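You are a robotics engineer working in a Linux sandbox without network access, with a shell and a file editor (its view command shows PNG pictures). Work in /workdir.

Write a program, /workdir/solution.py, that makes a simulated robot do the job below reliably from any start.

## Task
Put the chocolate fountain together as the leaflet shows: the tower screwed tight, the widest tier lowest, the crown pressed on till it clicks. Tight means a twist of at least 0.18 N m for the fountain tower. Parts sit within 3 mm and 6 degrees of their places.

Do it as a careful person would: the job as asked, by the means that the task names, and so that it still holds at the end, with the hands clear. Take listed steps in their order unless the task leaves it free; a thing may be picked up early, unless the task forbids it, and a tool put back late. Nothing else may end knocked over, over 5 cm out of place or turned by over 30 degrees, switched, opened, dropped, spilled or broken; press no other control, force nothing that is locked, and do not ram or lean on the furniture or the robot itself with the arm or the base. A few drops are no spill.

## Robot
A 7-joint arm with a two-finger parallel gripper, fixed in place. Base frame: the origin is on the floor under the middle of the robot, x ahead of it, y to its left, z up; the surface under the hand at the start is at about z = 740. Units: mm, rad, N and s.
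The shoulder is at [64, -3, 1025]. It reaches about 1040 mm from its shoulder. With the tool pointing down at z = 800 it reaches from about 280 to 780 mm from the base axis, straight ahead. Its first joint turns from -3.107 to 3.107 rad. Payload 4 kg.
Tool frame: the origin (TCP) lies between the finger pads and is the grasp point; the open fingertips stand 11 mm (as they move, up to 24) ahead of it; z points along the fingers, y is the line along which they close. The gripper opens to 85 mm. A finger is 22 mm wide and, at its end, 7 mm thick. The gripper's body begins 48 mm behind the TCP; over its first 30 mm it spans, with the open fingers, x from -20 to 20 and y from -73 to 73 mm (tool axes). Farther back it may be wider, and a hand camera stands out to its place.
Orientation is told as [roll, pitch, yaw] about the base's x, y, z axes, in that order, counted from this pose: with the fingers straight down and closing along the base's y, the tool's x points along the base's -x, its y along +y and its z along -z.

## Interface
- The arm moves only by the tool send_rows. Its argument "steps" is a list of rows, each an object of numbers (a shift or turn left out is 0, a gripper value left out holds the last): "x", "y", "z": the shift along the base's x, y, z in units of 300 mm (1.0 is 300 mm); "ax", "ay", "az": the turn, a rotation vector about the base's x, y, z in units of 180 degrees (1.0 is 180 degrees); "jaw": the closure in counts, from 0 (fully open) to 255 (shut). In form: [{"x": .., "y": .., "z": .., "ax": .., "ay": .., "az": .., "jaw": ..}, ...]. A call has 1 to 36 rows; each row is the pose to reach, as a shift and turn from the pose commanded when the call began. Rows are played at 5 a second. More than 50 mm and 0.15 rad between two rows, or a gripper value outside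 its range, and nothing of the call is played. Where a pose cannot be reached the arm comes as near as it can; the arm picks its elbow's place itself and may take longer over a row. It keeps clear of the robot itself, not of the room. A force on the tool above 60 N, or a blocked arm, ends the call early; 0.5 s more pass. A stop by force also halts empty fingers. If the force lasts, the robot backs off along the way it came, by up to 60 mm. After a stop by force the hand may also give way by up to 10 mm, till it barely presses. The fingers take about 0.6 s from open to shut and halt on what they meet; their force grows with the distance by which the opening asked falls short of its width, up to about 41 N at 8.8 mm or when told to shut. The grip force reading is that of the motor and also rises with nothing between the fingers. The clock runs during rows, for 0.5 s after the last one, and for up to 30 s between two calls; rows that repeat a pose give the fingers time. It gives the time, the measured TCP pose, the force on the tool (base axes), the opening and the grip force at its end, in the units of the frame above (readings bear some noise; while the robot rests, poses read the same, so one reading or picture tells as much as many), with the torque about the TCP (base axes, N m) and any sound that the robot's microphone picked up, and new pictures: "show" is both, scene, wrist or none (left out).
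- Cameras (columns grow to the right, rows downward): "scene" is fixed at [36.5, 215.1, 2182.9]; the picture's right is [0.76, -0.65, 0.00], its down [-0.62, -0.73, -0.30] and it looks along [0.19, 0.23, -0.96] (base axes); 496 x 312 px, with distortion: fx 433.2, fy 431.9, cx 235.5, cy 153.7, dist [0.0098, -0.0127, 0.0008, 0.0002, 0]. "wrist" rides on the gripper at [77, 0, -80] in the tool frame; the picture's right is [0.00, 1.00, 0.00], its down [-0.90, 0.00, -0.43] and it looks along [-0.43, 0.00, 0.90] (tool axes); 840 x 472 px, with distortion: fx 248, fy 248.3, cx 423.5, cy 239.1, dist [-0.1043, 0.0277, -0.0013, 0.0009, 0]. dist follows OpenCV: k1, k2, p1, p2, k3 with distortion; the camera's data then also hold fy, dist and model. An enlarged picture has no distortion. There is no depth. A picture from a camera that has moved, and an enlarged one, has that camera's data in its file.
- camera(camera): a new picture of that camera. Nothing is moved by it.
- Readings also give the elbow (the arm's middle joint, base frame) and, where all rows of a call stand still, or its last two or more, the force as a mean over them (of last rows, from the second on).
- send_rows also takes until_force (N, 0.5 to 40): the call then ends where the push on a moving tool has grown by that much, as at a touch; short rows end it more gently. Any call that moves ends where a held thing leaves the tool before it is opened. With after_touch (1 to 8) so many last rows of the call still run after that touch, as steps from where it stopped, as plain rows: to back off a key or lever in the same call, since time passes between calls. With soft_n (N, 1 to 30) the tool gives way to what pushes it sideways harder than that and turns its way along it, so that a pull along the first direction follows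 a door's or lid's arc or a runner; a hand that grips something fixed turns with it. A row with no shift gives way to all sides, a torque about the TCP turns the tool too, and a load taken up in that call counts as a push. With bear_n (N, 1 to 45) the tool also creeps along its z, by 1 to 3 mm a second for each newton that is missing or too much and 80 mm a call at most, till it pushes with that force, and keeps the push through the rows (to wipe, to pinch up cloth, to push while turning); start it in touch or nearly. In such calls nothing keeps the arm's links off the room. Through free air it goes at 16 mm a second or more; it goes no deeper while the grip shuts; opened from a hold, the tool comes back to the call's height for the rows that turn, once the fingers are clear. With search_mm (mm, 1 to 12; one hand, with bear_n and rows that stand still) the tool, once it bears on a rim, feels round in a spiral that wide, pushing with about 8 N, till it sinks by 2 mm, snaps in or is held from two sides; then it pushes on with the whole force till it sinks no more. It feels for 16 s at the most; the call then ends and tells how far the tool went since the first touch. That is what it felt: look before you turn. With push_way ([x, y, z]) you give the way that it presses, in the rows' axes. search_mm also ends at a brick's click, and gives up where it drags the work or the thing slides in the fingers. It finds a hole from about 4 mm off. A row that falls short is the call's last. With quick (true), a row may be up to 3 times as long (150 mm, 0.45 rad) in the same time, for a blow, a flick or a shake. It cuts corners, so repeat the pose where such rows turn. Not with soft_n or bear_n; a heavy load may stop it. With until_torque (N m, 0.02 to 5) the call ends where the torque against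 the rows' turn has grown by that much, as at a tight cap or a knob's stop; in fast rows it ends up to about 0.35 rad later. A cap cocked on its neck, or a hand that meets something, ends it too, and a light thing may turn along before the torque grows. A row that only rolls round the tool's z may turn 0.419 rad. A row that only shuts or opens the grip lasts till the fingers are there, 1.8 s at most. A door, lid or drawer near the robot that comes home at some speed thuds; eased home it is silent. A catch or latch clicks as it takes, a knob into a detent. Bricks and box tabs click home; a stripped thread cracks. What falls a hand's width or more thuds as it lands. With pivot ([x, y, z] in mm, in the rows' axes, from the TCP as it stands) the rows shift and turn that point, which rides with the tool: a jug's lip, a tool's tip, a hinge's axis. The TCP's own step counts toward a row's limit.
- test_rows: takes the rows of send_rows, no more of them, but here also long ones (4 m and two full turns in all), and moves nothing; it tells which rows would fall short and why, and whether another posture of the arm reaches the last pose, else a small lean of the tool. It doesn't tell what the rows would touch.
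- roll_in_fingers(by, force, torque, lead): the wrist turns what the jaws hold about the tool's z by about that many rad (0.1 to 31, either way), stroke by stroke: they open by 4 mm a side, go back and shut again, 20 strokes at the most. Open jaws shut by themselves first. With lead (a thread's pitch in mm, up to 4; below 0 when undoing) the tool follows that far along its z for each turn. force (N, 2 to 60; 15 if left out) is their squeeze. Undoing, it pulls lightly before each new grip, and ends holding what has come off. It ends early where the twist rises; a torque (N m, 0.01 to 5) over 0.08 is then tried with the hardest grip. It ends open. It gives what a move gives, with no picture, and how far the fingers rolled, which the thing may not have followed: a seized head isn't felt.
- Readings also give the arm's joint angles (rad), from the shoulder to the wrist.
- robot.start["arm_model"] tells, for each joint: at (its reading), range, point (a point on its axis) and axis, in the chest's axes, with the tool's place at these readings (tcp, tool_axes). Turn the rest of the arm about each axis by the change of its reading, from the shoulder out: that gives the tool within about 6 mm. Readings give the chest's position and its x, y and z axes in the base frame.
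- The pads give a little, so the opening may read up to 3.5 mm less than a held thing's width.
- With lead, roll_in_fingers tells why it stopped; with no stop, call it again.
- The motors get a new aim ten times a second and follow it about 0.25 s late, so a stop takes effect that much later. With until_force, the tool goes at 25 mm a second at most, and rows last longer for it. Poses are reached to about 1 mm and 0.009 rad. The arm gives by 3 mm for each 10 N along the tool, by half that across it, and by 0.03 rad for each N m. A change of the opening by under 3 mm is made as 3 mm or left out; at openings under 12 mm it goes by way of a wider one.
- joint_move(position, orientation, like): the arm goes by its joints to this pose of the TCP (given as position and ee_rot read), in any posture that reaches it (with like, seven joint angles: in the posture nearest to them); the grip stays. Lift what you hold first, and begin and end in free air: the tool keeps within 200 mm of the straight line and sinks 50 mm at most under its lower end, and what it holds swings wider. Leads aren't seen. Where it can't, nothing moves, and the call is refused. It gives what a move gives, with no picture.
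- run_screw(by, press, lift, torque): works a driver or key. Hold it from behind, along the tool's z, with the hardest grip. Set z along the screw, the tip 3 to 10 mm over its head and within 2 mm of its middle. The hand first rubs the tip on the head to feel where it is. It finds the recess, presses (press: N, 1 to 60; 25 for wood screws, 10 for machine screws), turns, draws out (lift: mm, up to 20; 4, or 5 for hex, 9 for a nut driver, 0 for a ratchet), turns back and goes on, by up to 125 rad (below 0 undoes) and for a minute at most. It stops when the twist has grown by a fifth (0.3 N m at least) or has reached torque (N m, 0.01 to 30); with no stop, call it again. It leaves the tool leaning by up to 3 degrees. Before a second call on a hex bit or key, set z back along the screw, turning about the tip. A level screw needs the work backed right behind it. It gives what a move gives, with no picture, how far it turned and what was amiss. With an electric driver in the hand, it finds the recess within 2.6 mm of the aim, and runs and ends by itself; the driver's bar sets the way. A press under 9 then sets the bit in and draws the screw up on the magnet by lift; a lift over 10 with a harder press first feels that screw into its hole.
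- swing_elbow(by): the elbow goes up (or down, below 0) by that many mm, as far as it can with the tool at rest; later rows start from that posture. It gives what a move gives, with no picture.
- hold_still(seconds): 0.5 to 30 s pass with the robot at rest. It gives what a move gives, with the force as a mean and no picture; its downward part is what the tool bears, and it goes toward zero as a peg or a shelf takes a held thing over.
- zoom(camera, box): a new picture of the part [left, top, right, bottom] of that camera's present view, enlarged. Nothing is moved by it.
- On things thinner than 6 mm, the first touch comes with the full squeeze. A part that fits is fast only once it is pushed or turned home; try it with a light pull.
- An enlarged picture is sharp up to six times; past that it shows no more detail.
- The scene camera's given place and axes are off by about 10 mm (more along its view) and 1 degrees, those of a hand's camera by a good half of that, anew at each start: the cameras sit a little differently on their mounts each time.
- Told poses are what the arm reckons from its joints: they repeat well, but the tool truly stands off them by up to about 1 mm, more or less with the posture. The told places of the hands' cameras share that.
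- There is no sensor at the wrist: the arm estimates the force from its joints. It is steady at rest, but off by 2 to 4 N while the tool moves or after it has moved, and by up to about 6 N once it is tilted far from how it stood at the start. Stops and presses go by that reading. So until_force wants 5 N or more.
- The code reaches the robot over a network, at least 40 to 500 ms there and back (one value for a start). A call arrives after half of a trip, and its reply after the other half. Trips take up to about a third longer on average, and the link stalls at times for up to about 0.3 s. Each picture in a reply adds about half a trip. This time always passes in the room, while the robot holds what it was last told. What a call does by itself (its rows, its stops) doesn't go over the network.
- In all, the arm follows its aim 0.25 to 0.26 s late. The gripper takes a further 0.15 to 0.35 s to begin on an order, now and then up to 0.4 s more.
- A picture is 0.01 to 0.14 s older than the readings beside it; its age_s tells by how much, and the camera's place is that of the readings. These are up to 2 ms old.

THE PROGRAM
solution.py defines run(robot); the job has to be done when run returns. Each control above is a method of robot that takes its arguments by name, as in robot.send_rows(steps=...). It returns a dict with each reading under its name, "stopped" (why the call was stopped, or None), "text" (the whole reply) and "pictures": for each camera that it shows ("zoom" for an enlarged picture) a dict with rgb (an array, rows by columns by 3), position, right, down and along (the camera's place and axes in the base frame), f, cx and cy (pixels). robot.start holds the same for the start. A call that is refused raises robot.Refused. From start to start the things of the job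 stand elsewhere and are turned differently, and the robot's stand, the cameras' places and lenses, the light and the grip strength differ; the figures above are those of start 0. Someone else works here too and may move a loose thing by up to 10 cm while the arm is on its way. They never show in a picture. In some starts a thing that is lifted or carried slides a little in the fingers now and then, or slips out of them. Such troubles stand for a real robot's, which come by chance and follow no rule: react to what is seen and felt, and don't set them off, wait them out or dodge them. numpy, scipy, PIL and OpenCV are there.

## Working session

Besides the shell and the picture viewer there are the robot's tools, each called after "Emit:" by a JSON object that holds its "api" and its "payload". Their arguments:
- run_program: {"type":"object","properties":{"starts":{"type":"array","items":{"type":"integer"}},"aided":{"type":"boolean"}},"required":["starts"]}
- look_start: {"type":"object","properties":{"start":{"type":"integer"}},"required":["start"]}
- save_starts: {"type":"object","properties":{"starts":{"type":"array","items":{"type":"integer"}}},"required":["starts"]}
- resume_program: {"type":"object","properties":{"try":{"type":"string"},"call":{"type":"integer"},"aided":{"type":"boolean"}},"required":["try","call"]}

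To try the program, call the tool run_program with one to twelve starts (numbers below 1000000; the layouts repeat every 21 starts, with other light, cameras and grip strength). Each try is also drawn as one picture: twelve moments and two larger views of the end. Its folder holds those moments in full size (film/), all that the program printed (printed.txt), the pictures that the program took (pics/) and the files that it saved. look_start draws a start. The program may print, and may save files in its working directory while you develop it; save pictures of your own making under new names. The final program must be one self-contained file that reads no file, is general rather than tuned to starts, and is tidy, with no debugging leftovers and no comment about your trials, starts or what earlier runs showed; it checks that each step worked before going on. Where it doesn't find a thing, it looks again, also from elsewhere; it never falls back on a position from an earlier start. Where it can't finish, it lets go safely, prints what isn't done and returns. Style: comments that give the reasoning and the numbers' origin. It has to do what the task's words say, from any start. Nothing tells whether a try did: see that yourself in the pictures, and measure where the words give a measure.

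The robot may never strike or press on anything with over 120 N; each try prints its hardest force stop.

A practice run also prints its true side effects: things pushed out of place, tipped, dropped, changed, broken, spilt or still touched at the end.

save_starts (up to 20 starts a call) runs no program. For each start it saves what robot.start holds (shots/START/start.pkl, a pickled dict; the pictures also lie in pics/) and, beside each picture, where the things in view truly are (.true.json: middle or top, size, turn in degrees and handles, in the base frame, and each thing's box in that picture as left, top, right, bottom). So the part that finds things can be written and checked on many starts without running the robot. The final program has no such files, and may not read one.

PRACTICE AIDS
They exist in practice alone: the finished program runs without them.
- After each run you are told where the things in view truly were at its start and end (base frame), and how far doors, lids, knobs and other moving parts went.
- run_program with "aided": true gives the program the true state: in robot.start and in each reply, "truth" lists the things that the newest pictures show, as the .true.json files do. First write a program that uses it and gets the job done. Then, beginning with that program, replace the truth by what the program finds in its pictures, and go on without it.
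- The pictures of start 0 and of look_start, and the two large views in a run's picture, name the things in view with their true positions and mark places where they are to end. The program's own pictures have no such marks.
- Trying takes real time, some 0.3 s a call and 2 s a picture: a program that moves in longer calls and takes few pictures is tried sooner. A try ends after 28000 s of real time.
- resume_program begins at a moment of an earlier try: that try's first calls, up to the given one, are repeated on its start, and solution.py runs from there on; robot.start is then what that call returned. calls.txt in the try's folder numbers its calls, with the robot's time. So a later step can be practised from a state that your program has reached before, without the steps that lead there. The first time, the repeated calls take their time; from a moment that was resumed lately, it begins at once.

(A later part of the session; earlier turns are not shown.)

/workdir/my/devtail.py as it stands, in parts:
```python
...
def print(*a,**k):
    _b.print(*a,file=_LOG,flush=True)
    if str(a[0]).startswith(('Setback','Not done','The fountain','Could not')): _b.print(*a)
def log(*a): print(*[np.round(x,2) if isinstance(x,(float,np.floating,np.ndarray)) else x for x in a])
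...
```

Emit:
{"api": "run_program", "payload": {"starts": [55,56,57,58,59,60,61,63,64,65,66,67], "aided": true}}

```text
start 55: the program ran to its end; ended at 1936 s after 652 calls; force stops 0; side effects: choc tier0 on the floor; picture: runs/039_start55/film.png
truly, at the start (base frame, mm): fountain motor middle [314.0, 392.0, 806.0], turned 46.0 degrees; fountain bowl middle [126.0, 632.0, 773.0], turned -43.0 degrees; sealing ring middle [276.0, 565.0, 763.0], turned -43.0 degrees; spiral auger middle [542.0, 307.0, 853.0], turned -43.0 degrees; widest tier middle [102.0, 439.0, 770.0], turned -43.0 degrees; spacer sleeve middle [516.0, 260.0, 763.0], turned 136.0 degrees; wide tier middle [287.0, 204.0, 769.0], turned -126.0 degrees; spacer sleeve middle [501.0, 29.0, 763.0], turned -149.0 degrees; narrow tier middle [-66.0, 523.0, 768.0], turned 52.0 degrees; spacer sleeve middle [437.0, 302.0, 763.0], turned -26.0 degrees; narrowest tier middle [434.0, 92.0, 767.0], turned -43.0 degrees; fountain tower middle [625.0, 253.0, 769.0], turned 132.0 degrees; fountain crown middle [593.0, 109.0, 763.0], turned -92.0 degrees; fountain board middle [292.0, 385.0, 766.0], turned -43.0 degrees
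truly, at the end (base frame, mm): fountain motor middle [314.0, 392.0, 806.0], turned 47.0 degrees; fountain bowl middle [314.0, 392.0, 858.0], turned 116.0 degrees; sealing ring middle [314.0, 392.0, 844.0], turned -80.0 degrees; spiral auger middle [314.0, 390.0, 961.0], turned -33.0 degrees; spacer sleeve middle [516.0, 260.0, 763.0], turned 136.0 degrees; wide tier middle [287.0, 204.0, 769.0], turned -126.0 degrees; spacer sleeve middle [501.0, 29.0, 763.0], turned -149.0 degrees; narrow tier middle [-66.0, 523.0, 768.0], turned 52.0 degrees; spacer sleeve middle [437.0, 302.0, 763.0], turned -26.0 degrees; narrowest tier middle [434.0, 92.0, 767.0], turned -43.0 degrees; fountain tower middle [314.0, 392.0, 943.0], turned 160.0 degrees; fountain crown middle [594.0, 109.0, 763.0], turned -92.0 degrees; fountain board middle [292.0, 385.0, 766.0], turned -43.0 degrees
Setback: row 1 steps farther than a row can; nothing moved.
Could not Traceback (most recent call last):
  File "solution.py", line 1997, in run
    self.advance(step)
    ~~~~~~~~~~~~^^^^^^
  File "solution.py", line 1942, in advance
    self.put_on(step)
    ~~~~~~~~~~~^^^^^^
  File "solution.py", line 1826, in put_on
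    self.carry_to([self.seat(step)])
    ~~~~~~~~~~~~~^^^^^^^^^^^^^^^^^^^
  File "solution.py", line 1775, in carry_to
    planner.go(plan, self.grip.held)
    ~~~~~~~~~~^^^^^^^^^^^^^^^^^^^^^^
  File "solution.py", line 2109, in go
    arm.rows([(P[min(i,len(P)-1)],R[min(i,len(P)-1)]) for i in range(k,k+4)],gap=min(job.grip.width+10,85))
    ~~~~~~~~^^^^^^^^^^^^^^^^^^^^^^^^^^^^^^^^^^^^^^^^^^^^^^^^^^^^^^^^^^^^^^^^^^^^^^^^^^^^^^^^^^^^^^^^^^^^^^^
  File "solution.py", line 1046, in rows
    return self.note(self.robot.send_rows(steps=steps, **options))
                     ~~~~~~~~~~~~~~~~~~~~^^^^^^^^^^^^^^^^^^^^^^^^
  File "solution.py", line 2061, in g
    s.n+=1; return f(**kw)
                   ~^^^^^^
           ~~~~~~~~~~~~^^
Refused: row 1 steps farther than a row can; nothing moved

Setback: practice drop of the sealing ring.
Setback: practice drop of the widest tier.
Setback: the widest tier is not to be seen.
Setback: the widest tier is not to be seen.
Setback: the widest tier is not to be seen.
Setback: the widest tier is not to be seen.
Setback: the widest tier is not to be seen.
Setback: the widest tier is not to be seen.
Setback: the widest tier is not to be seen.
Setback: the widest tier is not to be seen.
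Setback: the widest tier is not to be seen.
Setback: the widest tier is not to be seen.
Setback: the widest tier is not to be seen.
Not done: widest tier, spacer sleeve, wide tier, spacer sleeve, narrow tier, spacer sleeve, narrowest tier, crown

start 56: the program ran to its end; ended at 1816 s after 638 calls; force stops 0; side effects: none; picture: runs/039_start56/film.png
truly, at the start (base frame, mm): fountain motor middle [183.0, 463.0, 806.0], turned -45.0 degrees; fountain bowl middle [38.0, 728.0, 773.0], turned -45.0 degrees; sealing ring middle [187.0, 658.0, 763.0], turned -45.0 degrees; spiral auger middle [445.0, 393.0, 853.0], turned -45.0 degrees; widest tier middle [9.0, 536.0, 770.0], turned -45.0 degrees; spacer sleeve middle [272.0, 563.0, 763.0], turned 106.0 degrees; wide tier middle [251.0, 283.0, 769.0], turned -45.0 degrees; spacer sleeve middle [144.0, 332.0, 763.0], turned -153.0 degrees; narrow tier middle [-189.0, 657.0, 764.0], turned -143.0 degrees; spacer sleeve middle [392.0, 120.0, 763.0], turned -84.0 degrees; narrowest tier middle [332.0, 180.0, 767.0], turned -45.0 degrees; fountain tower middle [481.0, 203.0, 770.0], turned -107.0 degrees; fountain crown middle [376.0, 409.0, 766.0], turned -52.0 degrees; fountain board middle [198.0, 477.0, 766.0], turned -45.0 degrees
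truly, at the end (base frame, mm): fountain motor middle [183.0, 464.0, 806.0], turned -45.0 degrees; fountain bowl middle [183.0, 463.0, 858.0], turned -14.0 degrees; spiral auger middle [182.0, 464.0, 961.0], turned 125.0 degrees; widest tier middle [183.0, 463.0, 887.0], turned 15.0 degrees; spacer sleeve middle [183.0, 464.0, 916.0], turned 86.0 degrees; wide tier middle [293.0, 261.0, 769.0], turned 129.0 degrees; spacer sleeve middle [144.0, 332.0, 763.0], turned -153.0 degrees; narrow tier middle [-189.0, 657.0, 764.0], turned -143.0 degrees; spacer sleeve middle [392.0, 120.0, 763.0], turned -84.0 degrees; narrowest tier middle [27.0, 605.0, 767.0], turned 9.0 degrees; fountain tower middle [183.0, 464.0, 943.0], turned -48.0 degrees; fountain crown middle [376.0, 409.0, 766.0], turned -52.0 degrees; fountain board middle [198.0, 477.0, 766.0], turned -45.0 degrees
Setback: practice drop of the wide tier.
Setback: there is no room to grip the wide tier.
Setback: the wide tier is not to be seen.
Setback: the wide tier is not to be seen.
Setback: the wide tier is not to be seen.
Setback: the wide tier is not to be seen.
Setback: the wide tier is not to be seen.
Setback: the wide tier is not to be seen.
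Setback: the wide tier is not to be seen.
Setback: the wide tier is not to be seen.
Setback: the wide tier is not to be seen.
Not done: wide tier, spacer sleeve, narrow tier, spacer sleeve, narrowest tier, crown

start 57: the program ran to its end; ended at 1580 s after 638 calls; force stops 0; side effects: none; picture: runs/039_start57/film.png
truly, at the start (base frame, mm): fountain motor middle [342.0, 441.0, 806.0], turned -45.0 degrees; fountain bowl middle [199.0, 708.0, 773.0], turned -45.0 degrees; sealing ring middle [347.0, 636.0, 763.0], turned -45.0 degrees; spiral auger middle [603.0, 369.0, 853.0], turned -45.0 degrees; widest tier middle [168.0, 515.0, 770.0], turned -45.0 degrees; spacer sleeve middle [711.0, 363.0, 757.0], turned 87.0 degrees; wide tier middle [469.0, 326.0, 769.0], turned 162.0 degrees; spacer sleeve middle [586.0, 479.0, 759.0], turned 61.0 degrees; narrow tier middle [0.0, 609.0, 768.0], turned 97.0 degrees; spacer sleeve middle [642.0, 425.0, 759.0], turned 125.0 degrees; narrowest tier middle [431.0, 174.0, 767.0], turned 149.0 degrees; fountain tower middle [691.0, 259.0, 769.0], turned -167.0 degrees; fountain crown middle [554.0, 92.0, 766.0], turned -131.0 degrees; fountain board middle [356.0, 455.0, 766.0], turned -45.0 degrees
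truly, at the end (base frame, mm): fountain motor middle [342.0, 440.0, 806.0], turned -46.0 degrees; fountain bowl middle [342.0, 440.0, 858.0], turned -57.0 degrees; spiral auger middle [343.0, 441.0, 961.0], turned -35.0 degrees; widest tier middle [342.0, 441.0, 887.0], turned -55.0 degrees; wide tier middle [342.0, 440.0, 928.0], turned 172.0 degrees; narrow tier middle [342.0, 440.0, 969.0], turned 58.0 degrees; narrowest tier middle [342.0, 440.0, 1010.0], turned -174.0 degrees; fountain tower middle [342.0, 440.0, 943.0], turned -86.0 degrees; fountain crown middle [342.0, 440.0, 1042.0], turned -99.0 degrees; fountain board middle [356.0, 455.0, 766.0], turned -45.0 degrees
Setback: practice drop of the spacer sleeve.
Setback: row 1 steps farther than a row can; nothing moved.
Could not Traceback (most recent call last):
  File "solution.py", line 1997, in run
    self.advance(step)
    ~~~~~~~~~~~~^^^^^^
  File "solution.py", line 1937, in advance
    self.fetch(step)
    ~~~~~~~~~~^^^^^^
  File "solution.py", line 1611, in fetch
    return self.set_down(mover)
           ~~~~~~~~~~~~~^^^^^^^
  File "solution.py", line 1799, in set_down
    spot, rise = self.carry_to(self.free_spots(self.grip.held.shape, old), shorts=(3, 15), least=0)
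                 ~~~~~~~~~~~~~^^^^^^^^^^^^^^^^^^^^^^^^^^^^^^^^^^^^^^^^^^^^^^^^^^^^^^^^^^^^^^^^^^^^^
  File "solution.py", line 1775, in carry_to
    planner.go(plan, self.grip.held)
    ~~~~~~~~~~^^^^^^^^^^^^^^^^^^^^^^
  File "solution.py", line 2109, in go
    arm.rows([(P[min(i,len(P)-1)],R[min(i,len(P)-1)]) for i in range(k,k+4)],gap=min(job.grip.width+10,85))
    ~~~~~~~~^^^^^^^^^^^^^^^^^^^^^^^^^^^^^^^^^^^^^^^^^^^^^^^^^^^^^^^^^^^^^^^^^^^^^^^^^^^^^^^^^^^^^^^^^^^^^^^
  File "solution.py", line 1046, in rows
    return self.note(self.robot.send_rows(steps=steps, **options))
                     ~~~~~~~~~~~~~~~~~~~~^^^^^^^^^^^^^^^^^^^^^^^^
  File "solution.py", line 2061, in g
    s.n+=1; return f(**kw)
                   ~^^^^^^
           ~~~~~~~~~~~~^^
Refused: row 1 steps farther than a row can; nothing moved

Setback: the place is out of reach.
Setback: there is no room to grip the spacer sleeve.
Setback: there is no room to grip the spacer sleeve.
Setback: there is no room to grip the spacer sleeve.
Setback: practice drop of the crown.
The fountain is together.

start 58: the program ran to its end; ended at 1178 s after 554 calls; force stops 0; side effects: none; picture: runs/039_start58/film.png
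truly, at the start (base frame, mm): fountain motor middle [273.0, 522.0, 806.0], turned -45.0 degrees; fountain bowl middle [128.0, 787.0, 773.0], turned -45.0 degrees; sealing ring middle [276.0, 716.0, 763.0], turned -45.0 degrees; spiral auger middle [535.0, 451.0, 853.0], turned -45.0 degrees; widest tier middle [98.0, 595.0, 770.0], turned -45.0 degrees; spacer sleeve middle [617.0, 354.0, 763.0], turned 155.0 degrees; wide tier middle [431.0, 306.0, 769.0], turned 142.0 degrees; spacer sleeve middle [482.0, 412.0, 763.0], turned 149.0 degrees; narrow tier middle [-21.0, 688.0, 768.0], turned -45.0 degrees; spacer sleeve middle [522.0, 526.0, 763.0], turned -95.0 degrees; narrowest tier middle [550.0, 247.0, 767.0], turned 92.0 degrees; fountain tower middle [363.0, 663.0, 769.0], turned 93.0 degrees; fountain crown middle [418.0, 554.0, 766.0], turned -46.0 degrees; fountain board middle [287.0, 536.0, 766.0], turned -45.0 degrees
truly, at the end (base frame, mm): fountain motor middle [273.0, 522.0, 806.0], turned -45.0 degrees; fountain bowl middle [272.0, 522.0, 858.0], turned -89.0 degrees; spiral auger middle [272.0, 521.0, 961.0], turned -45.0 degrees; widest tier middle [273.0, 522.0, 887.0], turned -65.0 degrees; wide tier middle [273.0, 522.0, 928.0], turned 154.0 degrees; narrow tier middle [272.0, 522.0, 969.0], turned -63.0 degrees; narrowest tier middle [273.0, 522.0, 1010.0], turned 143.0 degrees; fountain tower middle [273.0, 522.0, 943.0], turned -7.0 degrees; fountain crown middle [273.0, 522.0, 1042.0], turned -49.0 degrees; fountain board middle [287.0, 536.0, 766.0], turned -45.0 degrees
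Setback: practice drop of the bowl.
Setback: there is no room to grip the sealing ring.
Setback: row 1 steps farther than a row can; nothing moved.
Could not Traceback (most recent call last):
  File "solution.py", line 1997, in run
    self.advance(step)
    ~~~~~~~~~~~~^^^^^^
  File "solution.py", line 1942, in advance
    self.put_on(step)
    ~~~~~~~~~~~^^^^^^
  File "solution.py", line 1826, in put_on
    self.carry_to([self.seat(step)])
    ~~~~~~~~~~~~~^^^^^^^^^^^^^^^^^^^
  File "solution.py", line 1775, in carry_to
    planner.go(plan, self.grip.held)
    ~~~~~~~~~~^^^^^^^^^^^^^^^^^^^^^^
  File "solution.py", line 2109, in go
    arm.rows([(P[min(i,len(P)-1)],R[min(i,len(P)-1)]) for i in range(k,k+4)],gap=min(job.grip.width+10,85))
    ~~~~~~~~^^^^^^^^^^^^^^^^^^^^^^^^^^^^^^^^^^^^^^^^^^^^^^^^^^^^^^^^^^^^^^^^^^^^^^^^^^^^^^^^^^^^^^^^^^^^^^^
  File "solution.py", line 1046, in rows
    return self.note(self.robot.send_rows(steps=steps, **options))
                     ~~~~~~~~~~~~~~~~~~~~^^^^^^^^^^^^^^^^^^^^^^^^
  File "solution.py", line 2061, in g
    s.n+=1; return f(**kw)
                   ~^^^^^^
           ~~~~~~~~~~~~^^
Refused: row 1 steps farther than a row can; nothing moved

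The fountain is together.

start 59: the program ran to its end; ended at 1251 s after 537 calls; force stops 0; side effects: none; picture: runs/039_start59/film.png
truly, at the start (base frame, mm): fountain motor middle [255.0, 491.0, 806.0], turned -6.0 degrees; fountain bowl middle [125.0, 794.0, 773.0], turned -46.0 degrees; sealing ring middle [272.0, 720.0, 763.0], turned -46.0 degrees; spiral auger middle [525.0, 450.0, 853.0], turned -46.0 degrees; widest tier middle [91.0, 602.0, 770.0], turned -46.0 degrees; spacer sleeve middle [491.0, 174.0, 759.0], turned -67.0 degrees; wide tier middle [338.0, 294.0, 769.0], turned -61.0 degrees; spacer sleeve middle [578.0, 500.0, 757.0], turned -135.0 degrees; narrow tier middle [-25.0, 698.0, 768.0], turned -46.0 degrees; spacer sleeve middle [505.0, 267.0, 763.0], turned 147.0 degrees; narrowest tier middle [665.0, 392.0, 764.0], turned -139.0 degrees; fountain tower middle [560.0, 357.0, 772.0], turned -33.0 degrees; fountain crown middle [352.0, 615.0, 766.0], turned -133.0 degrees; fountain board middle [279.0, 540.0, 766.0], turned -46.0 degrees
truly, at the end (base frame, mm): fountain motor middle [255.0, 491.0, 806.0], turned -6.0 degrees; fountain bowl middle [256.0, 491.0, 858.0], turned -18.0 degrees; spiral auger middle [256.0, 491.0, 961.0], turned -37.0 degrees; widest tier middle [256.0, 491.0, 887.0], turned -65.0 degrees; wide tier middle [256.0, 491.0, 928.0], turned 64.0 degrees; narrow tier middle [256.0, 491.0, 969.0], turned -53.0 degrees; narrowest tier middle [256.0, 491.0, 1010.0], turned 34.0 degrees; fountain tower middle [255.0, 491.0, 943.0], turned 151.0 degrees; fountain crown middle [255.0, 491.0, 1042.0], turned -133.0 degrees; fountain board middle [279.0, 540.0, 766.0], turned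 -46.0 degrees
Setback: the tower is no longer where it was.
Setback: the arm fell short on its way (the held thing left the tool; the commanded pose is now the measured one).
Setback: the arm fell short on its way (the held thing left the tool; the commanded pose is now the measured one).
The fountain is together.

start 60: the program ran to its end; ended at 2003 s after 714 calls; force stops 0; side effects: choc tier0 on the floor; picture: runs/039_start60/film.png
truly, at the start (base frame, mm): fountain motor middle [273.0, 522.0, 806.0], turned -45.0 degrees; fountain bowl middle [128.0, 787.0, 773.0], turned -45.0 degrees; sealing ring middle [276.0, 716.0, 763.0], turned -45.0 degrees; spiral auger middle [534.0, 451.0, 853.0], turned -45.0 degrees; widest tier middle [98.0, 595.0, 770.0], turned -45.0 degrees; spacer sleeve middle [423.0, 397.0, 763.0], turned -122.0 degrees; wide tier middle [340.0, 342.0, 769.0], turned -45.0 degrees; spacer sleeve middle [408.0, 602.0, 763.0], turned 149.0 degrees; narrow tier middle [-90.0, 741.0, 766.0], turned -47.0 degrees; spacer sleeve middle [450.0, 466.0, 763.0], turned 142.0 degrees; narrowest tier middle [391.0, 236.0, 767.0], turned -56.0 degrees; fountain tower middle [536.0, 212.0, 768.0], turned -67.0 degrees; fountain crown middle [619.0, 397.0, 766.0], turned -170.0 degrees; fountain board middle [287.0, 536.0, 766.0], turned -45.0 degrees
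truly, at the end (base frame, mm): fountain motor middle [274.0, 521.0, 806.0], turned -45.0 degrees; fountain bowl middle [274.0, 521.0, 858.0], turned -27.0 degrees; sealing ring middle [274.0, 522.0, 844.0], turned -51.0 degrees; spiral auger middle [273.0, 523.0, 961.0], turned 95.0 degrees; spacer sleeve middle [423.0, 397.0, 763.0], turned -122.0 degrees; wide tier middle [340.0, 341.0, 769.0], turned -45.0 degrees; spacer sleeve middle [408.0, 602.0, 763.0], turned 149.0 degrees; narrow tier middle [-90.0, 742.0, 766.0], turned -47.0 degrees; spacer sleeve middle [450.0, 466.0, 763.0], turned 142.0 degrees; narrowest tier middle [390.0, 235.0, 767.0], turned -56.0 degrees; fountain tower middle [274.0, 521.0, 943.0], turned -109.0 degrees; fountain crown middle [619.0, 397.0, 766.0], turned -170.0 degrees; fountain board middle [287.0, 536.0, 766.0], turned -45.0 degrees
Setback: practice drop of the bowl.
Setback: practice drop of the sealing ring.
Setback: the sealing ring is not in the fingers.
Setback: practice drop of the tower.
Setback: practice drop of the widest tier.
Setback: the widest tier is no longer where it was.
Setback: the widest tier is not to be seen.
Setback: the widest tier is not to be seen.
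Setback: the widest tier is not to be seen.
Setback: the widest tier is no longer where it was.
Setback: the widest tier is no longer where it was.
Setback: the widest tier is not to be seen.
Setback: the widest tier is no longer where it was.
Setback: the widest tier is no longer where it was.
Setback: the widest tier is not to be seen.
Setback: the widest tier is not to be seen.
Not done: widest tier, spacer sleeve, wide tier, spacer sleeve, narrow tier, spacer sleeve, narrowest tier, crown

start 61: the program ran to its end; ended at 402 s after 142 calls; force stops 0; side effects: choc tower is still touched; picture: runs/039_start61/film.png
truly, at the start (base frame, mm): fountain motor middle [337.0, 539.0, 806.0], turned 145.0 degrees; fountain bowl middle [114.0, 723.0, 773.0], turned -45.0 degrees; sealing ring middle [263.0, 653.0, 763.0], turned -45.0 degrees; spiral auger middle [523.0, 390.0, 853.0], turned -45.0 degrees; widest tier middle [86.0, 531.0, 770.0], turned -45.0 degrees; spacer sleeve middle [408.0, 421.0, 763.0], turned -134.0 degrees; wide tier middle [333.0, 237.0, 769.0], turned -44.0 degrees; spacer sleeve middle [389.0, 136.0, 763.0], turned -172.0 degrees; narrow tier middle [-80.0, 669.0, 768.0], turned 142.0 degrees; spacer sleeve middle [431.0, 313.0, 763.0], turned 127.0 degrees; narrowest tier middle [575.0, 186.0, 764.0], turned -45.0 degrees; fountain tower middle [508.0, 512.0, 767.0], turned 97.0 degrees; fountain crown middle [267.0, 377.0, 766.0], turned 12.0 degrees; fountain board middle [275.0, 473.0, 766.0], turned -45.0 degrees
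truly, at the end (base frame, mm): fountain motor middle [337.0, 539.0, 806.0], turned 145.0 degrees; fountain bowl middle [337.0, 539.0, 858.0], turned -63.0 degrees; sealing ring middle [337.0, 539.0, 844.0], turned -66.0 degrees; spiral auger middle [523.0, 390.0, 853.0], turned -45.0 degrees; widest tier middle [86.0, 531.0, 770.0], turned -45.0 degrees; spacer sleeve middle [408.0, 421.0, 763.0], turned -134.0 degrees; wide tier middle [333.0, 237.0, 769.0], turned -44.0 degrees; spacer sleeve middle [389.0, 136.0, 763.0], turned -172.0 degrees; narrow tier middle [-80.0, 669.0, 768.0], turned 142.0 degrees; spacer sleeve middle [461.0, 296.0, 763.0], turned 125.0 degrees; narrowest tier middle [575.0, 186.0, 764.0], turned -45.0 degrees; fountain tower middle [450.0, 366.0, 811.0], turned -72.0 degrees; fountain crown middle [267.0, 377.0, 766.0], turned 12.0 degrees; fountain board middle [275.0, 473.0, 766.0], turned -45.0 degrees
Setback: practice drop of the tower.
Setback: there is no clear way for the arm.
Setback: there is no place from which to see the motor.
Setback: there is no place from which to see the motor.
Setback: there is no place from which to see the motor.
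Setback: there is no place from which to see the motor.
Setback: there is no place from which to see the motor.
Setback: there is no place from which to see the motor.
Setback: there is no place from which to see the motor.
Setback: there is no place from which to see the motor.
Setback: there is no place from which to see the motor.
Setback: there is no place from which to see the motor.
Could not draw back: there is no clear way for the arm.
Could not draw back: there is no clear way for the arm.
Could not draw back: there is no clear way for the arm.
Not done: tower, auger, widest tier, spacer sleeve, wide tier, spacer sleeve, narrow tier, spacer sleeve, narrowest tier, crown

start 63: the program ran to its end; ended at 915 s after 450 calls; force stops 0; side effects: none; picture: runs/039_start63/film.png
truly, at the start (base frame, mm): fountain motor middle [261.0, 524.0, 806.0], turned -45.0 degrees; fountain bowl middle [114.0, 788.0, 773.0], turned -45.0 degrees; sealing ring middle [263.0, 719.0, 763.0], turned -45.0 degrees; spiral auger middle [523.0, 456.0, 853.0], turned -45.0 degrees; widest tier middle [85.0, 596.0, 770.0], turned -45.0 degrees; spacer sleeve middle [226.0, 380.0, 763.0], turned 138.0 degrees; wide tier middle [329.0, 345.0, 769.0], turned -45.0 degrees; spacer sleeve middle [611.0, 320.0, 763.0], turned -144.0 degrees; narrow tier middle [-34.0, 688.0, 768.0], turned -45.0 degrees; spacer sleeve middle [543.0, 357.0, 763.0], turned -42.0 degrees; narrowest tier middle [411.0, 243.0, 767.0], turned -45.0 degrees; fountain tower middle [429.0, 514.0, 772.0], turned -118.0 degrees; fountain crown middle [496.0, 197.0, 766.0], turned -34.0 degrees; fountain board middle [275.0, 539.0, 766.0], turned -45.0 degrees
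truly, at the end (base frame, mm): fountain motor middle [260.0, 524.0, 806.0], turned -45.0 degrees; fountain bowl middle [261.0, 525.0, 858.0], turned -17.0 degrees; spiral auger middle [260.0, 524.0, 961.0], turned 95.0 degrees; widest tier middle [261.0, 525.0, 887.0], turned -55.0 degrees; wide tier middle [260.0, 525.0, 928.0], turned -74.0 degrees; narrow tier middle [260.0, 524.0, 969.0], turned -72.0 degrees; narrowest tier middle [260.0, 524.0, 1010.0], turned 32.0 degrees; fountain tower middle [260.0, 524.0, 943.0], turned -11.0 degrees; fountain crown middle [260.0, 524.0, 1042.0], turned 24.0 degrees; fountain board middle [275.0, 539.0, 766.0], turned -45.0 degrees
The fountain is together.

start 64: the program ran to its end; ended at 1251 s after 613 calls; force stops 0; side effects: none; picture: runs/039_start64/film.png
truly, at the start (base frame, mm): fountain motor middle [220.0, 472.0, 806.0], turned 143.0 degrees; fountain bowl middle [125.0, 779.0, 773.0], turned -45.0 degrees; sealing ring middle [273.0, 708.0, 763.0], turned -45.0 degrees; spiral auger middle [530.0, 441.0, 853.0], turned -45.0 degrees; widest tier middle [94.0, 587.0, 770.0], turned -45.0 degrees; spacer sleeve middle [370.0, 505.0, 763.0], turned 128.0 degrees; wide tier middle [338.0, 267.0, 769.0], turned -56.0 degrees; spacer sleeve middle [569.0, 230.0, 758.0], turned -20.0 degrees; narrow tier middle [-51.0, 684.0, 768.0], turned -133.0 degrees; spacer sleeve middle [591.0, 423.0, 763.0], turned 151.0 degrees; narrowest tier middle [463.0, 204.0, 767.0], turned 152.0 degrees; fountain tower middle [454.0, 448.0, 772.0], turned -63.0 degrees; fountain crown middle [680.0, 359.0, 762.0], turned 37.0 degrees
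truly, at the end (base frame, mm): fountain motor middle [220.0, 472.0, 806.0], turned 143.0 degrees; fountain bowl middle [221.0, 472.0, 858.0], turned -6.0 degrees; spiral auger middle [219.0, 473.0, 961.0], turned 13.0 degrees; widest tier middle [221.0, 472.0, 887.0], turned 26.0 degrees; wide tier middle [221.0, 472.0, 928.0], turned 75.0 degrees; narrow tier middle [220.0, 473.0, 969.0], turned -169.0 degrees; narrowest tier middle [221.0, 473.0, 1010.0], turned -163.0 degrees; fountain tower middle [220.0, 472.0, 943.0], turned -73.0 degrees; fountain crown middle [220.0, 472.0, 1042.0], turned -159.0 degrees; fountain board middle [283.0, 527.0, 766.0], turned -45.0 degrees
Setback: the bowl is no longer where it was.
Setback: practice drop of the sealing ring.
Setback: the sealing ring does not go down to its seat.
Setback: practice drop of the narrow tier.
The fountain is together.

start 65: the program ran to its end; ended at 917 s after 342 calls; force stops 0; side effects: none; picture: runs/039_start65/film.png
truly, at the start (base frame, mm): fountain motor middle [291.0, 476.0, 806.0], turned -131.0 degrees; fountain bowl middle [164.0, 754.0, 773.0], turned -45.0 degrees; sealing ring middle [313.0, 683.0, 763.0], turned -45.0 degrees; spiral auger middle [570.0, 418.0, 853.0], turned -45.0 degrees; widest tier middle [134.0, 562.0, 770.0], turned -45.0 degrees; spacer sleeve middle [462.0, 144.0, 763.0], turned -138.0 degrees; wide tier middle [582.0, 224.0, 769.0], turned 59.0 degrees; spacer sleeve middle [688.0, 396.0, 758.0], turned -171.0 degrees; narrow tier middle [-51.0, 679.0, 766.0], turned -40.0 degrees; spacer sleeve middle [440.0, 540.0, 763.0], turned -79.0 degrees; narrowest tier middle [708.0, 293.0, 763.0], turned 53.0 degrees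; fountain tower middle [360.0, 587.0, 772.0], turned -176.0 degrees; fountain crown middle [413.0, 277.0, 766.0], turned -179.0 degrees
truly, at the end (base frame, mm): fountain motor middle [291.0, 476.0, 806.0], turned -131.0 degrees; fountain bowl middle [291.0, 477.0, 858.0], turned -25.0 degrees; sealing ring middle [21.0, 796.0, 764.0], turned 138.0 degrees; spiral auger middle [570.0, 418.0, 853.0], turned -45.0 degrees; widest tier middle [134.0, 562.0, 770.0], turned -45.0 degrees; spacer sleeve middle [462.0, 144.0, 763.0], turned -138.0 degrees; wide tier middle [582.0, 224.0, 769.0], turned 59.0 degrees; spacer sleeve middle [688.0, 396.0, 758.0], turned -171.0 degrees; narrow tier middle [-51.0, 678.0, 766.0], turned -40.0 degrees; spacer sleeve middle [441.0, 535.0, 763.0], turned -78.0 degrees; narrowest tier middle [708.0, 293.0, 763.0], turned 53.0 degrees; fountain tower middle [174.0, 695.0, 771.0], turned -128.0 degrees; fountain crown middle [413.0, 277.0, 766.0], turned -179.0 degrees; fountain board middle [323.0, 503.0, 766.0], turned -45.0 degrees
Setback: practice drop of the sealing ring.
Setback: the tower has moved.
Setback: there is no room to grip the sealing ring.
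Setback: there is no room to grip the sealing ring.
Setback: the sealing ring is not to be seen.
Setback: the sealing ring is not to be seen.
Setback: the sealing ring is not to be seen.
Setback: the sealing ring is no longer where it was.
Not done: sealing ring, tower, auger, widest tier, spacer sleeve, wide tier, spacer sleeve, narrow tier, spacer sleeve, narrowest tier, crown

start 66: the program ran to its end; ended at 1943 s after 553 calls; force stops 0; side effects: none; picture: runs/039_start66/film.png
truly, at the start (base frame, mm): fountain motor middle [283.0, 304.0, 806.0], turned 136.0 degrees; fountain bowl middle [199.0, 646.0, 773.0], turned -45.0 degrees; sealing ring middle [347.0, 575.0, 763.0], turned -45.0 degrees; spiral auger middle [605.0, 310.0, 853.0], turned -45.0 degrees; widest tier middle [169.0, 453.0, 770.0], turned -45.0 degrees; spacer sleeve middle [698.0, 150.0, 758.0], turned 98.0 degrees; wide tier middle [460.0, 250.0, 769.0], turned -126.0 degrees; spacer sleeve middle [405.0, 407.0, 763.0], turned 2.0 degrees; narrow tier middle [50.0, 547.0, 768.0], turned -45.0 degrees; spacer sleeve middle [758.0, 241.0, 758.0], turned 34.0 degrees; narrowest tier middle [535.0, 120.0, 767.0], turned 141.0 degrees; fountain tower middle [332.0, 442.0, 772.0], turned -157.0 degrees; fountain crown middle [629.0, 192.0, 766.0], turned 129.0 degrees; fountain board middle [358.0, 395.0, 766.0], turned -45.0 degrees
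truly, at the end (base frame, mm): fountain motor middle [283.0, 304.0, 806.0], turned 136.0 degrees; fountain bowl middle [283.0, 304.0, 858.0], turned -15.0 degrees; sealing ring middle [283.0, 303.0, 844.0], turned -44.0 degrees; spiral auger middle [609.0, 396.0, 780.0], turned 170.0 degrees; widest tier middle [169.0, 453.0, 770.0], turned -45.0 degrees; spacer sleeve middle [698.0, 150.0, 758.0], turned 98.0 degrees; wide tier middle [460.0, 250.0, 769.0], turned -126.0 degrees; spacer sleeve middle [487.0, 371.0, 763.0], turned 7.0 degrees; narrow tier middle [50.0, 547.0, 768.0], turned -45.0 degrees; spacer sleeve middle [758.0, 241.0, 758.0], turned 34.0 degrees; narrowest tier middle [535.0, 120.0, 767.0], turned 141.0 degrees; fountain tower middle [283.0, 304.0, 943.0], turned -73.0 degrees; fountain crown middle [629.0, 192.0, 766.0], turned 129.0 degrees; fountain board middle [358.0, 395.0, 766.0], turned -45.0 degrees
Setback: practice drop of the sealing ring.
Setback: practice drop of the auger.
Setback: the auger is no longer where it was.
Setback: the auger is no longer where it was.
Setback: the auger is not to be seen.
Setback: the auger is not to be seen.
Setback: the auger is no longer where it was.
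Setback: there is no room to grip the auger.
Setback: there is no room to grip the auger.
Setback: the auger is no longer where it was.
Setback: the auger is not to be seen.
Setback: the auger is not to be seen.
Not done: auger, widest tier, spacer sleeve, wide tier, spacer sleeve, narrow tier, spacer sleeve, narrowest tier, crown

start 67: the program ran to its end; ended at 1350 s after 575 calls; force stops 0; side effects: none; picture: runs/039_start67/film.png
truly, at the start (base frame, mm): fountain motor middle [420.0, 306.0, 806.0], turned -44.0 degrees; fountain bowl middle [270.0, 568.0, 773.0], turned -44.0 degrees; sealing ring middle [420.0, 500.0, 763.0], turned -44.0 degrees; spiral auger middle [683.0, 240.0, 853.0], turned -44.0 degrees; widest tier middle [189.0, 391.0, 770.0], turned -129.0 degrees; spacer sleeve middle [772.0, 222.0, 763.0], turned 86.0 degrees; wide tier middle [468.0, 102.0, 769.0], turned 31.0 degrees; spacer sleeve middle [346.0, 199.0, 763.0], turned 62.0 degrees; narrow tier middle [53.0, 474.0, 765.0], turned 41.0 degrees; spacer sleeve middle [678.0, 10.0, 763.0], turned 150.0 degrees; narrowest tier middle [574.0, 26.0, 767.0], turned -44.0 degrees; fountain tower middle [575.0, 214.0, 772.0], turned 82.0 degrees; fountain crown middle [735.0, 101.0, 766.0], turned -178.0 degrees
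truly, at the end (base frame, mm): fountain motor middle [420.0, 306.0, 806.0], turned -44.0 degrees; fountain bowl middle [421.0, 306.0, 858.0], turned -75.0 degrees; spiral auger middle [419.0, 307.0, 961.0], turned -127.0 degrees; widest tier middle [420.0, 306.0, 887.0], turned 152.0 degrees; wide tier middle [420.0, 306.0, 928.0], turned 60.0 degrees; narrow tier middle [420.0, 306.0, 969.0], turned -37.0 degrees; narrowest tier middle [420.0, 306.0, 1010.0], turned -23.0 degrees; fountain tower middle [420.0, 306.0, 943.0], turned -44.0 degrees; fountain crown middle [420.0, 306.0, 1042.0], turned -129.0 degrees; fountain board middle [434.0, 320.0, 766.0], turned -44.0 degrees
Setback: practice drop of the tower.
Setback: practice drop of the auger.
Setback: practice drop of the wide tier.
Setback: practice drop of the narrow tier.
The fountain is together.
```

```bash
cd /workdir && grep -n -A400 "DROP tower" runs/039_start61/log.txt | grep -v "^.*TRUTH" | cut -c1-190 | head -30; grep -n "TRUTH fountain tower" runs/039_start61/log.txt | head; ls runs/039_start61 runs/039_start61/film
```

```text
83:DROP tower at [ 369.72  467.82 1127.81] frac 0.23 motor [336.35 538.79 752.  ]
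84-  NOTE 238.9 thud, thud None [ 364.3  469.7 1130.4] 44.4
85-LANDED fountain tower [447.0, 373.0, 772.0] [739.0, 805.0] tilt 92
86-Setback: practice drop of the tower.
89-== checkpoint 108 tower t=244 real 305
90-stack 0.56 0.83 [-0.1  -0.78  0.1 ]
91-  found tower foot [388.8 294.7 776.1] tilt 91.8 az 54 0.81
92-  rummage spacer sleeve 726181
93-  found spacer sleeve foot [454.2 361.3 814.1] tilt 92.9 az 143 0.69
94-missing []
95-    [dbg 021 survey]
96-== checkpoint 120 tower t=267 real 403
97-grip tower False 5.41 tilt 90.0 [-21.5    0.    10.68] open 62
98-  seen tower foot [389.2 295.6 776.5] tilt 91.9 az 54 moved [0.28 0.99 0.42] 0.83 0.82 0.75
99-    [dbg 022 take]
100-  seen tower foot [389.3 295.6 776.4] tilt 91.8 az 54 moved [ 0.09 -0.04  0.04] 0.81 0.81 0.75
101-    [dbg 023 take]
102-  gap 44.0 22.8 [0.5, -1.5, 1.1]
103-  lifted [ 0.42  1.75 61.29]
104-  wider 0.37 0.69
105-  held [ 0.4   0.36 -2.4 ] [  0.07 -13.51   1.62] y 2.92 0.03 0.69 0.72
106-    [dbg 024 held]
107-Setback: there is no clear way for the arm.
110-== checkpoint 132 tower t=322 real 459
111-no way to see [ 328.95  241.73 1120.45]
112-no way to see [ 393.84  350.54 1110.98]
113-no way to see [ 151.36  588.88 1110.98]
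114-no way to see [  43.68  522.12 1120.45]
115-Setback: there is no place from which to see the motor.
118-== checkpoint 133 tower t=322 real 472
88:  TRUTH fountain tower [447.0, 373.0, 772.0] [739.0, 805.0] tilt 92 yaw -41.0
109:  TRUTH fountain tower [450.0, 367.0, 812.0] [758.0, 867.0] tilt 105 yaw -71.0
117:  TRUTH fountain tower [450.0, 367.0, 812.0] [758.0, 867.0] tilt 105 yaw -71.0
125:  TRUTH fountain tower [450.0, 367.0, 812.0] [757.0, 867.0] tilt 105 yaw -71.0
133:  TRUTH fountain tower [450.0, 367.0, 812.0] [757.0, 867.0] tilt 105 yaw -71.0
141:  TRUTH fountain tower [450.0, 367.0, 812.0] [757.0, 867.0] tilt 105 yaw -72.0
149:  TRUTH fountain tower [450.0, 367.0, 812.0] [757.0, 867.0] tilt 106 yaw -72.0
157:  TRUTH fountain tower [450.0, 367.0, 812.0] [756.0, 867.0] tilt 106 yaw -72.0
165:  TRUTH fountain tower [450.0, 367.0, 811.0] [756.0, 867.0] tilt 106 yaw -72.0
173:  TRUTH fountain tower [450.0, 367.0, 811.0] [756.0, 867.0] tilt 106 yaw -72.0
runs/039_start61:
calls.txt
dbg
film
film.png
log.txt
pics
printed.txt
solution.py
state_000.pkl
state_036.pkl
state_063.pkl
state_092.pkl
state_108.pkl
state_120.pkl
state_132.pkl
state_133.pkl
state_134.pkl
state_135.pkl
state_136.pkl
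state_137.pkl
state_138.pkl
state_139.pkl
state_140.pkl
state_141.pkl
state_142.pkl

runs/039_start61/film:
00_0s.png
01_21s.png
02_49s.png
03_66s.png
04_102s.png
05_125s.png
06_157s.png
07_189s.png
08_226s.png
09_261s.png
10_356s.png
11_402s.png
```

```bash
cd /workdir && grep -A400 "DROP wide tier" runs/039_start56/log.txt | grep -v -E "TRUTH|dbg" | cut -c1-170 | head -60; grep "TRUTH wide tier" runs/039_start56/log.txt | head -5
```

```text
DROP wide tier at [ 242.88  358.68 1171.1 ] frac 0.69 motor [183.82 462.63 752.  ]
  NOTE 684.1 thud None [ 244.3  370.8 1185.3] 54.3
LANDED wide tier [293.0, 261.0, 769.0] [752.0, 786.0] tilt 180
Setback: practice drop of the wide tier.
== checkpoint 285 wide tier t=688 real 963
stack 0.47 0.8 [-2.13 -0.33  0.37]
  rummage wide tier 345024
  found wide tier foot [293.2 260.8 787. ] tilt 177.3 az -152 0.8
  found narrowest tier foot [336.4 166.  752.7] tilt 1.0 az -100 0.73
  rummage spacer sleeve 733800
missing ['spacer sleeve']
stack 0.42 0.77 [ 0.26  0.13 -0.27]
  rummage spacer sleeve 733872
  found spacer sleeve foot [143.6 330.  752.6] tilt 1.5 az 170 0.43
missing []
== checkpoint 307 wide tier t=759 real 1184
grip narrowest tier False 1.29 tilt -15.0 [ 7.76  0.   39.57] open 62.4
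  seen narrowest tier foot [336.8 165.8 752.4] tilt 0.3 az 67 moved [ 0.59  0.25 -0.27] 0.92 0.82 1.0
  seen narrowest tier foot [336.7 166.  752.6] tilt 0.3 az 57 moved [-0.04  0.13  0.18] 0.92 0.85 1.0
  gap 43.5 20.0 [0.0, 0.1, -0.6]
  lifted [ 1.44  1.37 36.16]
  held [-0.29 -0.12 -0.74] [ 0.1  -0.13 -0.03] y -0.46 0.0 0.93 0.91
  route 2 [1.07 1.2  1.11 1.28 0.3  0.81 0.52]
  held [0. 0. 0.] [-0. -0.  0.] y -0.46 0.0 0.92 0.95
  touch stopped in row 14: the force on the tool [-0.66  0.1   7.17] [0.4, 0.2, 1.6] [0.03, 0.12, -0.08]
  down stopped in row 14: the force o [-0.66  0.1   1.17]
== checkpoint 324 wide tier t=822 real 1240
Setback: there is no room to grip the wide tier.
== checkpoint 325 wide tier t=822 real 1248
stack 0.45 0.79 [-0.32 -0.1   0.1 ]
  rummage wide tier 383678
missing ['wide tier']
  vantage 19.81 35.34 0.0 47
  vantage -20.13 0.04 0.0 47
  on stack [  0.     0.29 -11.11] 1.3 0.29 0.2 0.72
stack 0.43 0.77 [ 0.38  0.07 -0.45]
  rummage wide tier 382442
missing ['wide tier']
stack 0.42 0.77 [ 0.06  0.01 -0.4 ]
  rummage wide tier 382080
missing ['wide tier']
== checkpoint 360 wide tier t=918 real 1521
Setback: the wide tier is not to be seen.
== checkpoint 361 wide tier t=918 real 1529
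stack 0.46 0.79 [-0.25 -0.08  0.25]
  rummage wide tier 383213
missing ['wide tier']
  vantage 19.8 34.41 0.0 47
  vantage -20.54 0.08 0.0 47
  on stack [-0.49  0.21 98.65] 1.78 0.23 0.21 0.53
stack 0.42 0.78 [ 0.31  0.1  -0.27]
  rummage wide tier 382477
missing ['wide tier']
stack 0.41 0.77 [ 0.04 -0.1  -0.21]
  rummage wide tier 381831
missing ['wide tier']
== checkpoint 395 wide tier t=1031 real 1713
Setback: the wide tier is not to be seen.
== checkpoint 396 wide tier t=1031 real 1724
stack 0.46 0.79 [-0.32 -0.11  0.25]
  TRUTH wide tier [293.0, 261.0, 769.0] [752.0, 786.0] tilt 180 yaw 129.0
  TRUTH wide tier [293.0, 261.0, 769.0] [752.0, 786.0] tilt 180 yaw 129.0
  TRUTH wide tier [293.0, 261.0, 769.0] [752.0, 786.0] tilt 180 yaw 129.0
  TRUTH wide tier [293.0, 261.0, 769.0] [752.0, 786.0] tilt 180 yaw 129.0
  TRUTH wide tier [293.0, 261.0, 769.0] [752.0, 786.0] tilt 180 yaw 129.0
```

```bash
cd /workdir && cat > my/slips.py <<'EOF'
import glob,re,sys
for f in sorted(glob.glob('/workdir/runs/0[2-9]*/log.txt')):
    L=open(f).read().split('\n'); part=None; drop=False
    for i,l in enumerate(L):
        if l.startswith('grip '): part=l[5:].split(' True')[0].split(' False')[0]; drop=False
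        if l.startswith('DROP'): drop=True
        if 'NOTE' in l and 'left the tool' in l and not drop:
            t=[x.strip() for x in L[i:i+30] if 'TRUTH' in x and part and part in x][:1]
            print(f.split('/')[3],part,re.findall(r'\[[^\]]*\]',l)[-1:],[re.sub('TRUTH|fountain','',x)[:90] for x in t])
EOF
python3 my/slips.py | cut -c1-190
```

```text
028_start15 tower ['[ 351.3  334.  1062.2]'] ['  tower [335.0, 314.0, 961.0] [859.0, 1062.0] tilt 13 yaw 154.0']
031_start2 widest tier ['[125.4 557.9 826.2]'] [' widest tier [133.0, 562.0, 770.0] [752.0, 788.0] tilt 0 yaw -47.0']
031_start3 widest tier ['[179.3 453.7 829.5]'] [' widest tier [169.0, 451.0, 770.0] [752.0, 788.0] tilt 0 yaw -42.0']
031_start3 narrow tier ['[ 221.9  480.7 1000.2]'] [' narrow tier [203.0, 497.0, 768.0] [752.0, 784.0] tilt 0 yaw -76.0']
031_start4 bowl ['[436.6 390.2 941.3]'] ['  bowl [382.0, 474.0, 783.0] [746.0, 820.0] tilt 9 yaw -45.0']
031_start4 spacer sleeve ['[610.1 181.9 967.6]'] [' spacer sleeve [609.0, 195.0, 763.0] [752.0, 774.0] tilt 0 yaw 93.0']
032_start27 sealing ring ['[303.9 667.7 782.5]'] [' sealing ring [294.0, 661.0, 755.0] [752.0, 758.0] tilt 0 yaw -60.0']
032_start29 sealing ring ['[350.9 615.2 778.1]'] [' sealing ring [354.0, 612.0, 755.0] [752.0, 758.0] tilt 0 yaw -51.0']
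033_start24 sealing ring ['[ 315.9  365.1 1031.1]'] []
035_start33 widest tier ['[126.1 426.1 918.4]'] [' widest tier [135.0, 426.0, 770.0] [752.0, 788.0] tilt 0 yaw 56.0']
035_start36 widest tier ['[159.7 523.4 893.6]'] [' widest tier [168.0, 525.0, 770.0] [752.0, 788.0] tilt 0 yaw -45.0']
035_start37 narrowest tier ['[526.1 309.3 899.9]'] [' narrowest tier [537.0, 292.0, 767.0] [752.0, 782.0] tilt 0 yaw 102.0']
035_start39 spacer sleeve ['[461.4 359.1 831.1]'] [' spacer sleeve [472.0, 340.0, 763.0] [752.0, 774.0] tilt 0 yaw -119.0']
035_start39 narrow tier ['[-21.4 695.1 931.6]'] [' narrow tier [-45.0, 714.0, 768.0] [752.0, 784.0] tilt 0 yaw -50.0']
038_start49 widest tier ['[ 37.4 496.7 829.9]'] [' widest tier [48.0, 499.0, 770.0] [752.0, 788.0] tilt 0 yaw -44.0']
039_start59 narrow tier ['[  50.   589.6 1150. ]'] [' narrow tier [42.0, 590.0, 768.0] [752.0, 784.0] tilt 0 yaw -45.0']
039_start59 narrowest tier ['[545.8 431.7 928.3]'] [' narrowest tier [559.0, 317.0, 778.0] [728.0, 828.0] tilt 114 yaw 64.0']
```

View /workdir/runs/039_start61/film/11_402s.png

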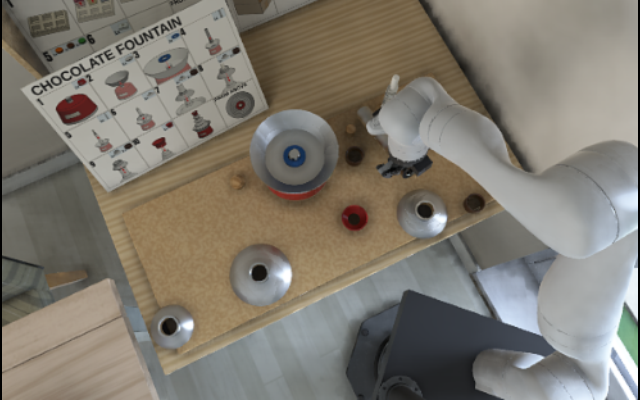

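```bash
cd /workdir && grep -A600 "DROP sealing" runs/039_start65/log.txt | grep -v -E "dbg|vantage|route|touch|held|rummage|^stack" | cut -c1-150 | head -70
```

```text
DROP sealing ring at [309.79 564.83 947.98] frac 0.38 motor [290.65 477.11 752.  ]
LANDED sealing ring [21.0, 796.0, 764.0] [735.0, 794.0] tilt 90
Setback: practice drop of the sealing ring.
  TRUTH fountain motor [291.0, 476.0, 806.0] [752.0, 860.0] tilt 0 yaw -131.0
  TRUTH sealing ring [21.0, 796.0, 764.0] [735.0, 794.0] tilt 90 yaw 138.0
== checkpoint 80 sealing ring t=151 real 226
  found sealing ring foot [297.6 585.  811. ] tilt 90.4 az 93 0.64
missing []
== checkpoint 92 sealing ring t=168 real 295
grip tower False 5.09 tilt 90.0 [-60.     0.    11.91] open 52
  seen tower foot [457.1 581.6 775.1] tilt 92.1 az -177 moved [ -0.51 -11.65  -0.57] 0.87 0.83 0.9
Setback: the tower has moved.
  TRUTH fountain motor [291.0, 476.0, 806.0] [752.0, 860.0] tilt 0 yaw -131.0
  TRUTH sealing ring [21.0, 796.0, 764.0] [735.0, 794.0] tilt 90 yaw 138.0
== checkpoint 100 sealing ring t=212 real 368
grip tower False 5.73 tilt 90.0 [-60.     0.    11.91] open 52
  seen tower foot [457.3 581.3 774.7] tilt 92.0 az -177 moved [ 0.19 -0.3  -0.32] 0.86 0.83 0.91
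  seen tower foot [457.1 581.4 774.9] tilt 91.9 az -177 moved [-0.18  0.09  0.37] 0.87 0.83 0.91
  gap 33.3 32.7 [-1.1, -1.0, -0.1]
  lifted [ 1.85 -0.38 60.2 ]
  strays 120 65
  down stopped in row 14: the force o [ 0.13 -0.39 -0.53]
== checkpoint 118 sealing ring t=262 real 451
Setback: there is no room to grip the sealing ring.
  TRUTH fountain motor [291.0, 476.0, 806.0] [752.0, 860.0] tilt 0 yaw -131.0
  TRUTH sealing ring [21.0, 796.0, 764.0] [735.0, 794.0] tilt 90 yaw 138.0
== checkpoint 119 sealing ring t=262 real 461
missing ['sealing ring']
  on stack [-0.19  0.17 12.67] 19.37 0.18 0.08 0.86
  found sealing ring foot [ 19.1 794.5 764. ] tilt 89.1 az 48 0.75
missing []
== checkpoint 143 sealing ring t=315 real 559
grip tower False 2.51 tilt 90.0 [-75.     0.    11.91] open 52
  seen tower foot [221.5 648.2 774.8] tilt 92.0 az 135 moved [-0.43 -0.07  0.48] 0.78 0.68 1.0
  seen tower foot [221.4 648.2 774.5] tilt 91.9 az 135 moved [-0.09 -0.01 -0.11] 0.79 0.71 1.0
  gap 33.3 32.5 [1.0, -0.7, 1.4]
  lifted [-1.34 -0.57 62.25]
  down stopped in row 13: the force o [ 0.28  0.96 -0.32]
== checkpoint 159 sealing ring t=375 real 610
Setback: there is no room to grip the sealing ring.
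  TRUTH fountain motor [291.0, 476.0, 806.0] [752.0, 860.0] tilt 0 yaw -131.0
  TRUTH sealing ring [21.0, 796.0, 764.0] [735.0, 794.0] tilt 90 yaw 138.0
== checkpoint 160 sealing ring t=375 real 626
missing ['sealing ring']
  on stack [ 0.54 -0.08 11.79] 18.54 0.19 0.08 0.9
missing ['sealing ring']
missing ['sealing ring']
== checkpoint 196 sealing ring t=465 real 807
Setback: the sealing ring is not to be seen.
  TRUTH fountain motor [291.0, 476.0, 806.0] [752.0, 860.0] tilt 0 yaw -131.0
  TRUTH sealing ring [21.0, 796.0, 764.0] [735.0, 794.0] tilt 90 yaw 138.0
== checkpoint 197 sealing ring t=465 real 814
missing ['sealing ring']
  on stack [ 0.49 -0.12 11.58] 18.68 0.18 0.08 0.88
missing ['sealing ring']
missing ['sealing ring']
== checkpoint 231 sealing ring t=578 real 1055
Setback: the sealing ring is not to be seen.
  TRUTH fountain motor [291.0, 476.0, 806.0] [752.0, 860.0] tilt 0 yaw -131.0
  TRUTH sealing ring [21.0, 796.0, 764.0] [735.0, 794.0] tilt 90 yaw 138.0
== checkpoint 232 sealing ring t=578 real 1065
missing ['sealing ring']
  on stack [ 0.42 -0.   11.3 ] 19.25 0.18 0.07 0.86
missing ['sealing ring']
missing ['sealing ring']
== checkpoint 266 sealing ring t=692 real 1349
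Setback: the sealing ring is not to be seen.
  TRUTH fountain motor [291.0, 476.0, 806.0] [752.0, 860.0] tilt 0 yaw -131.0
  TRUTH sealing ring [21.0, 796.0, 764.0] [735.0, 794.0] tilt 90 yaw 138.0
== checkpoint 267 sealing ring t=692 real 1356
```

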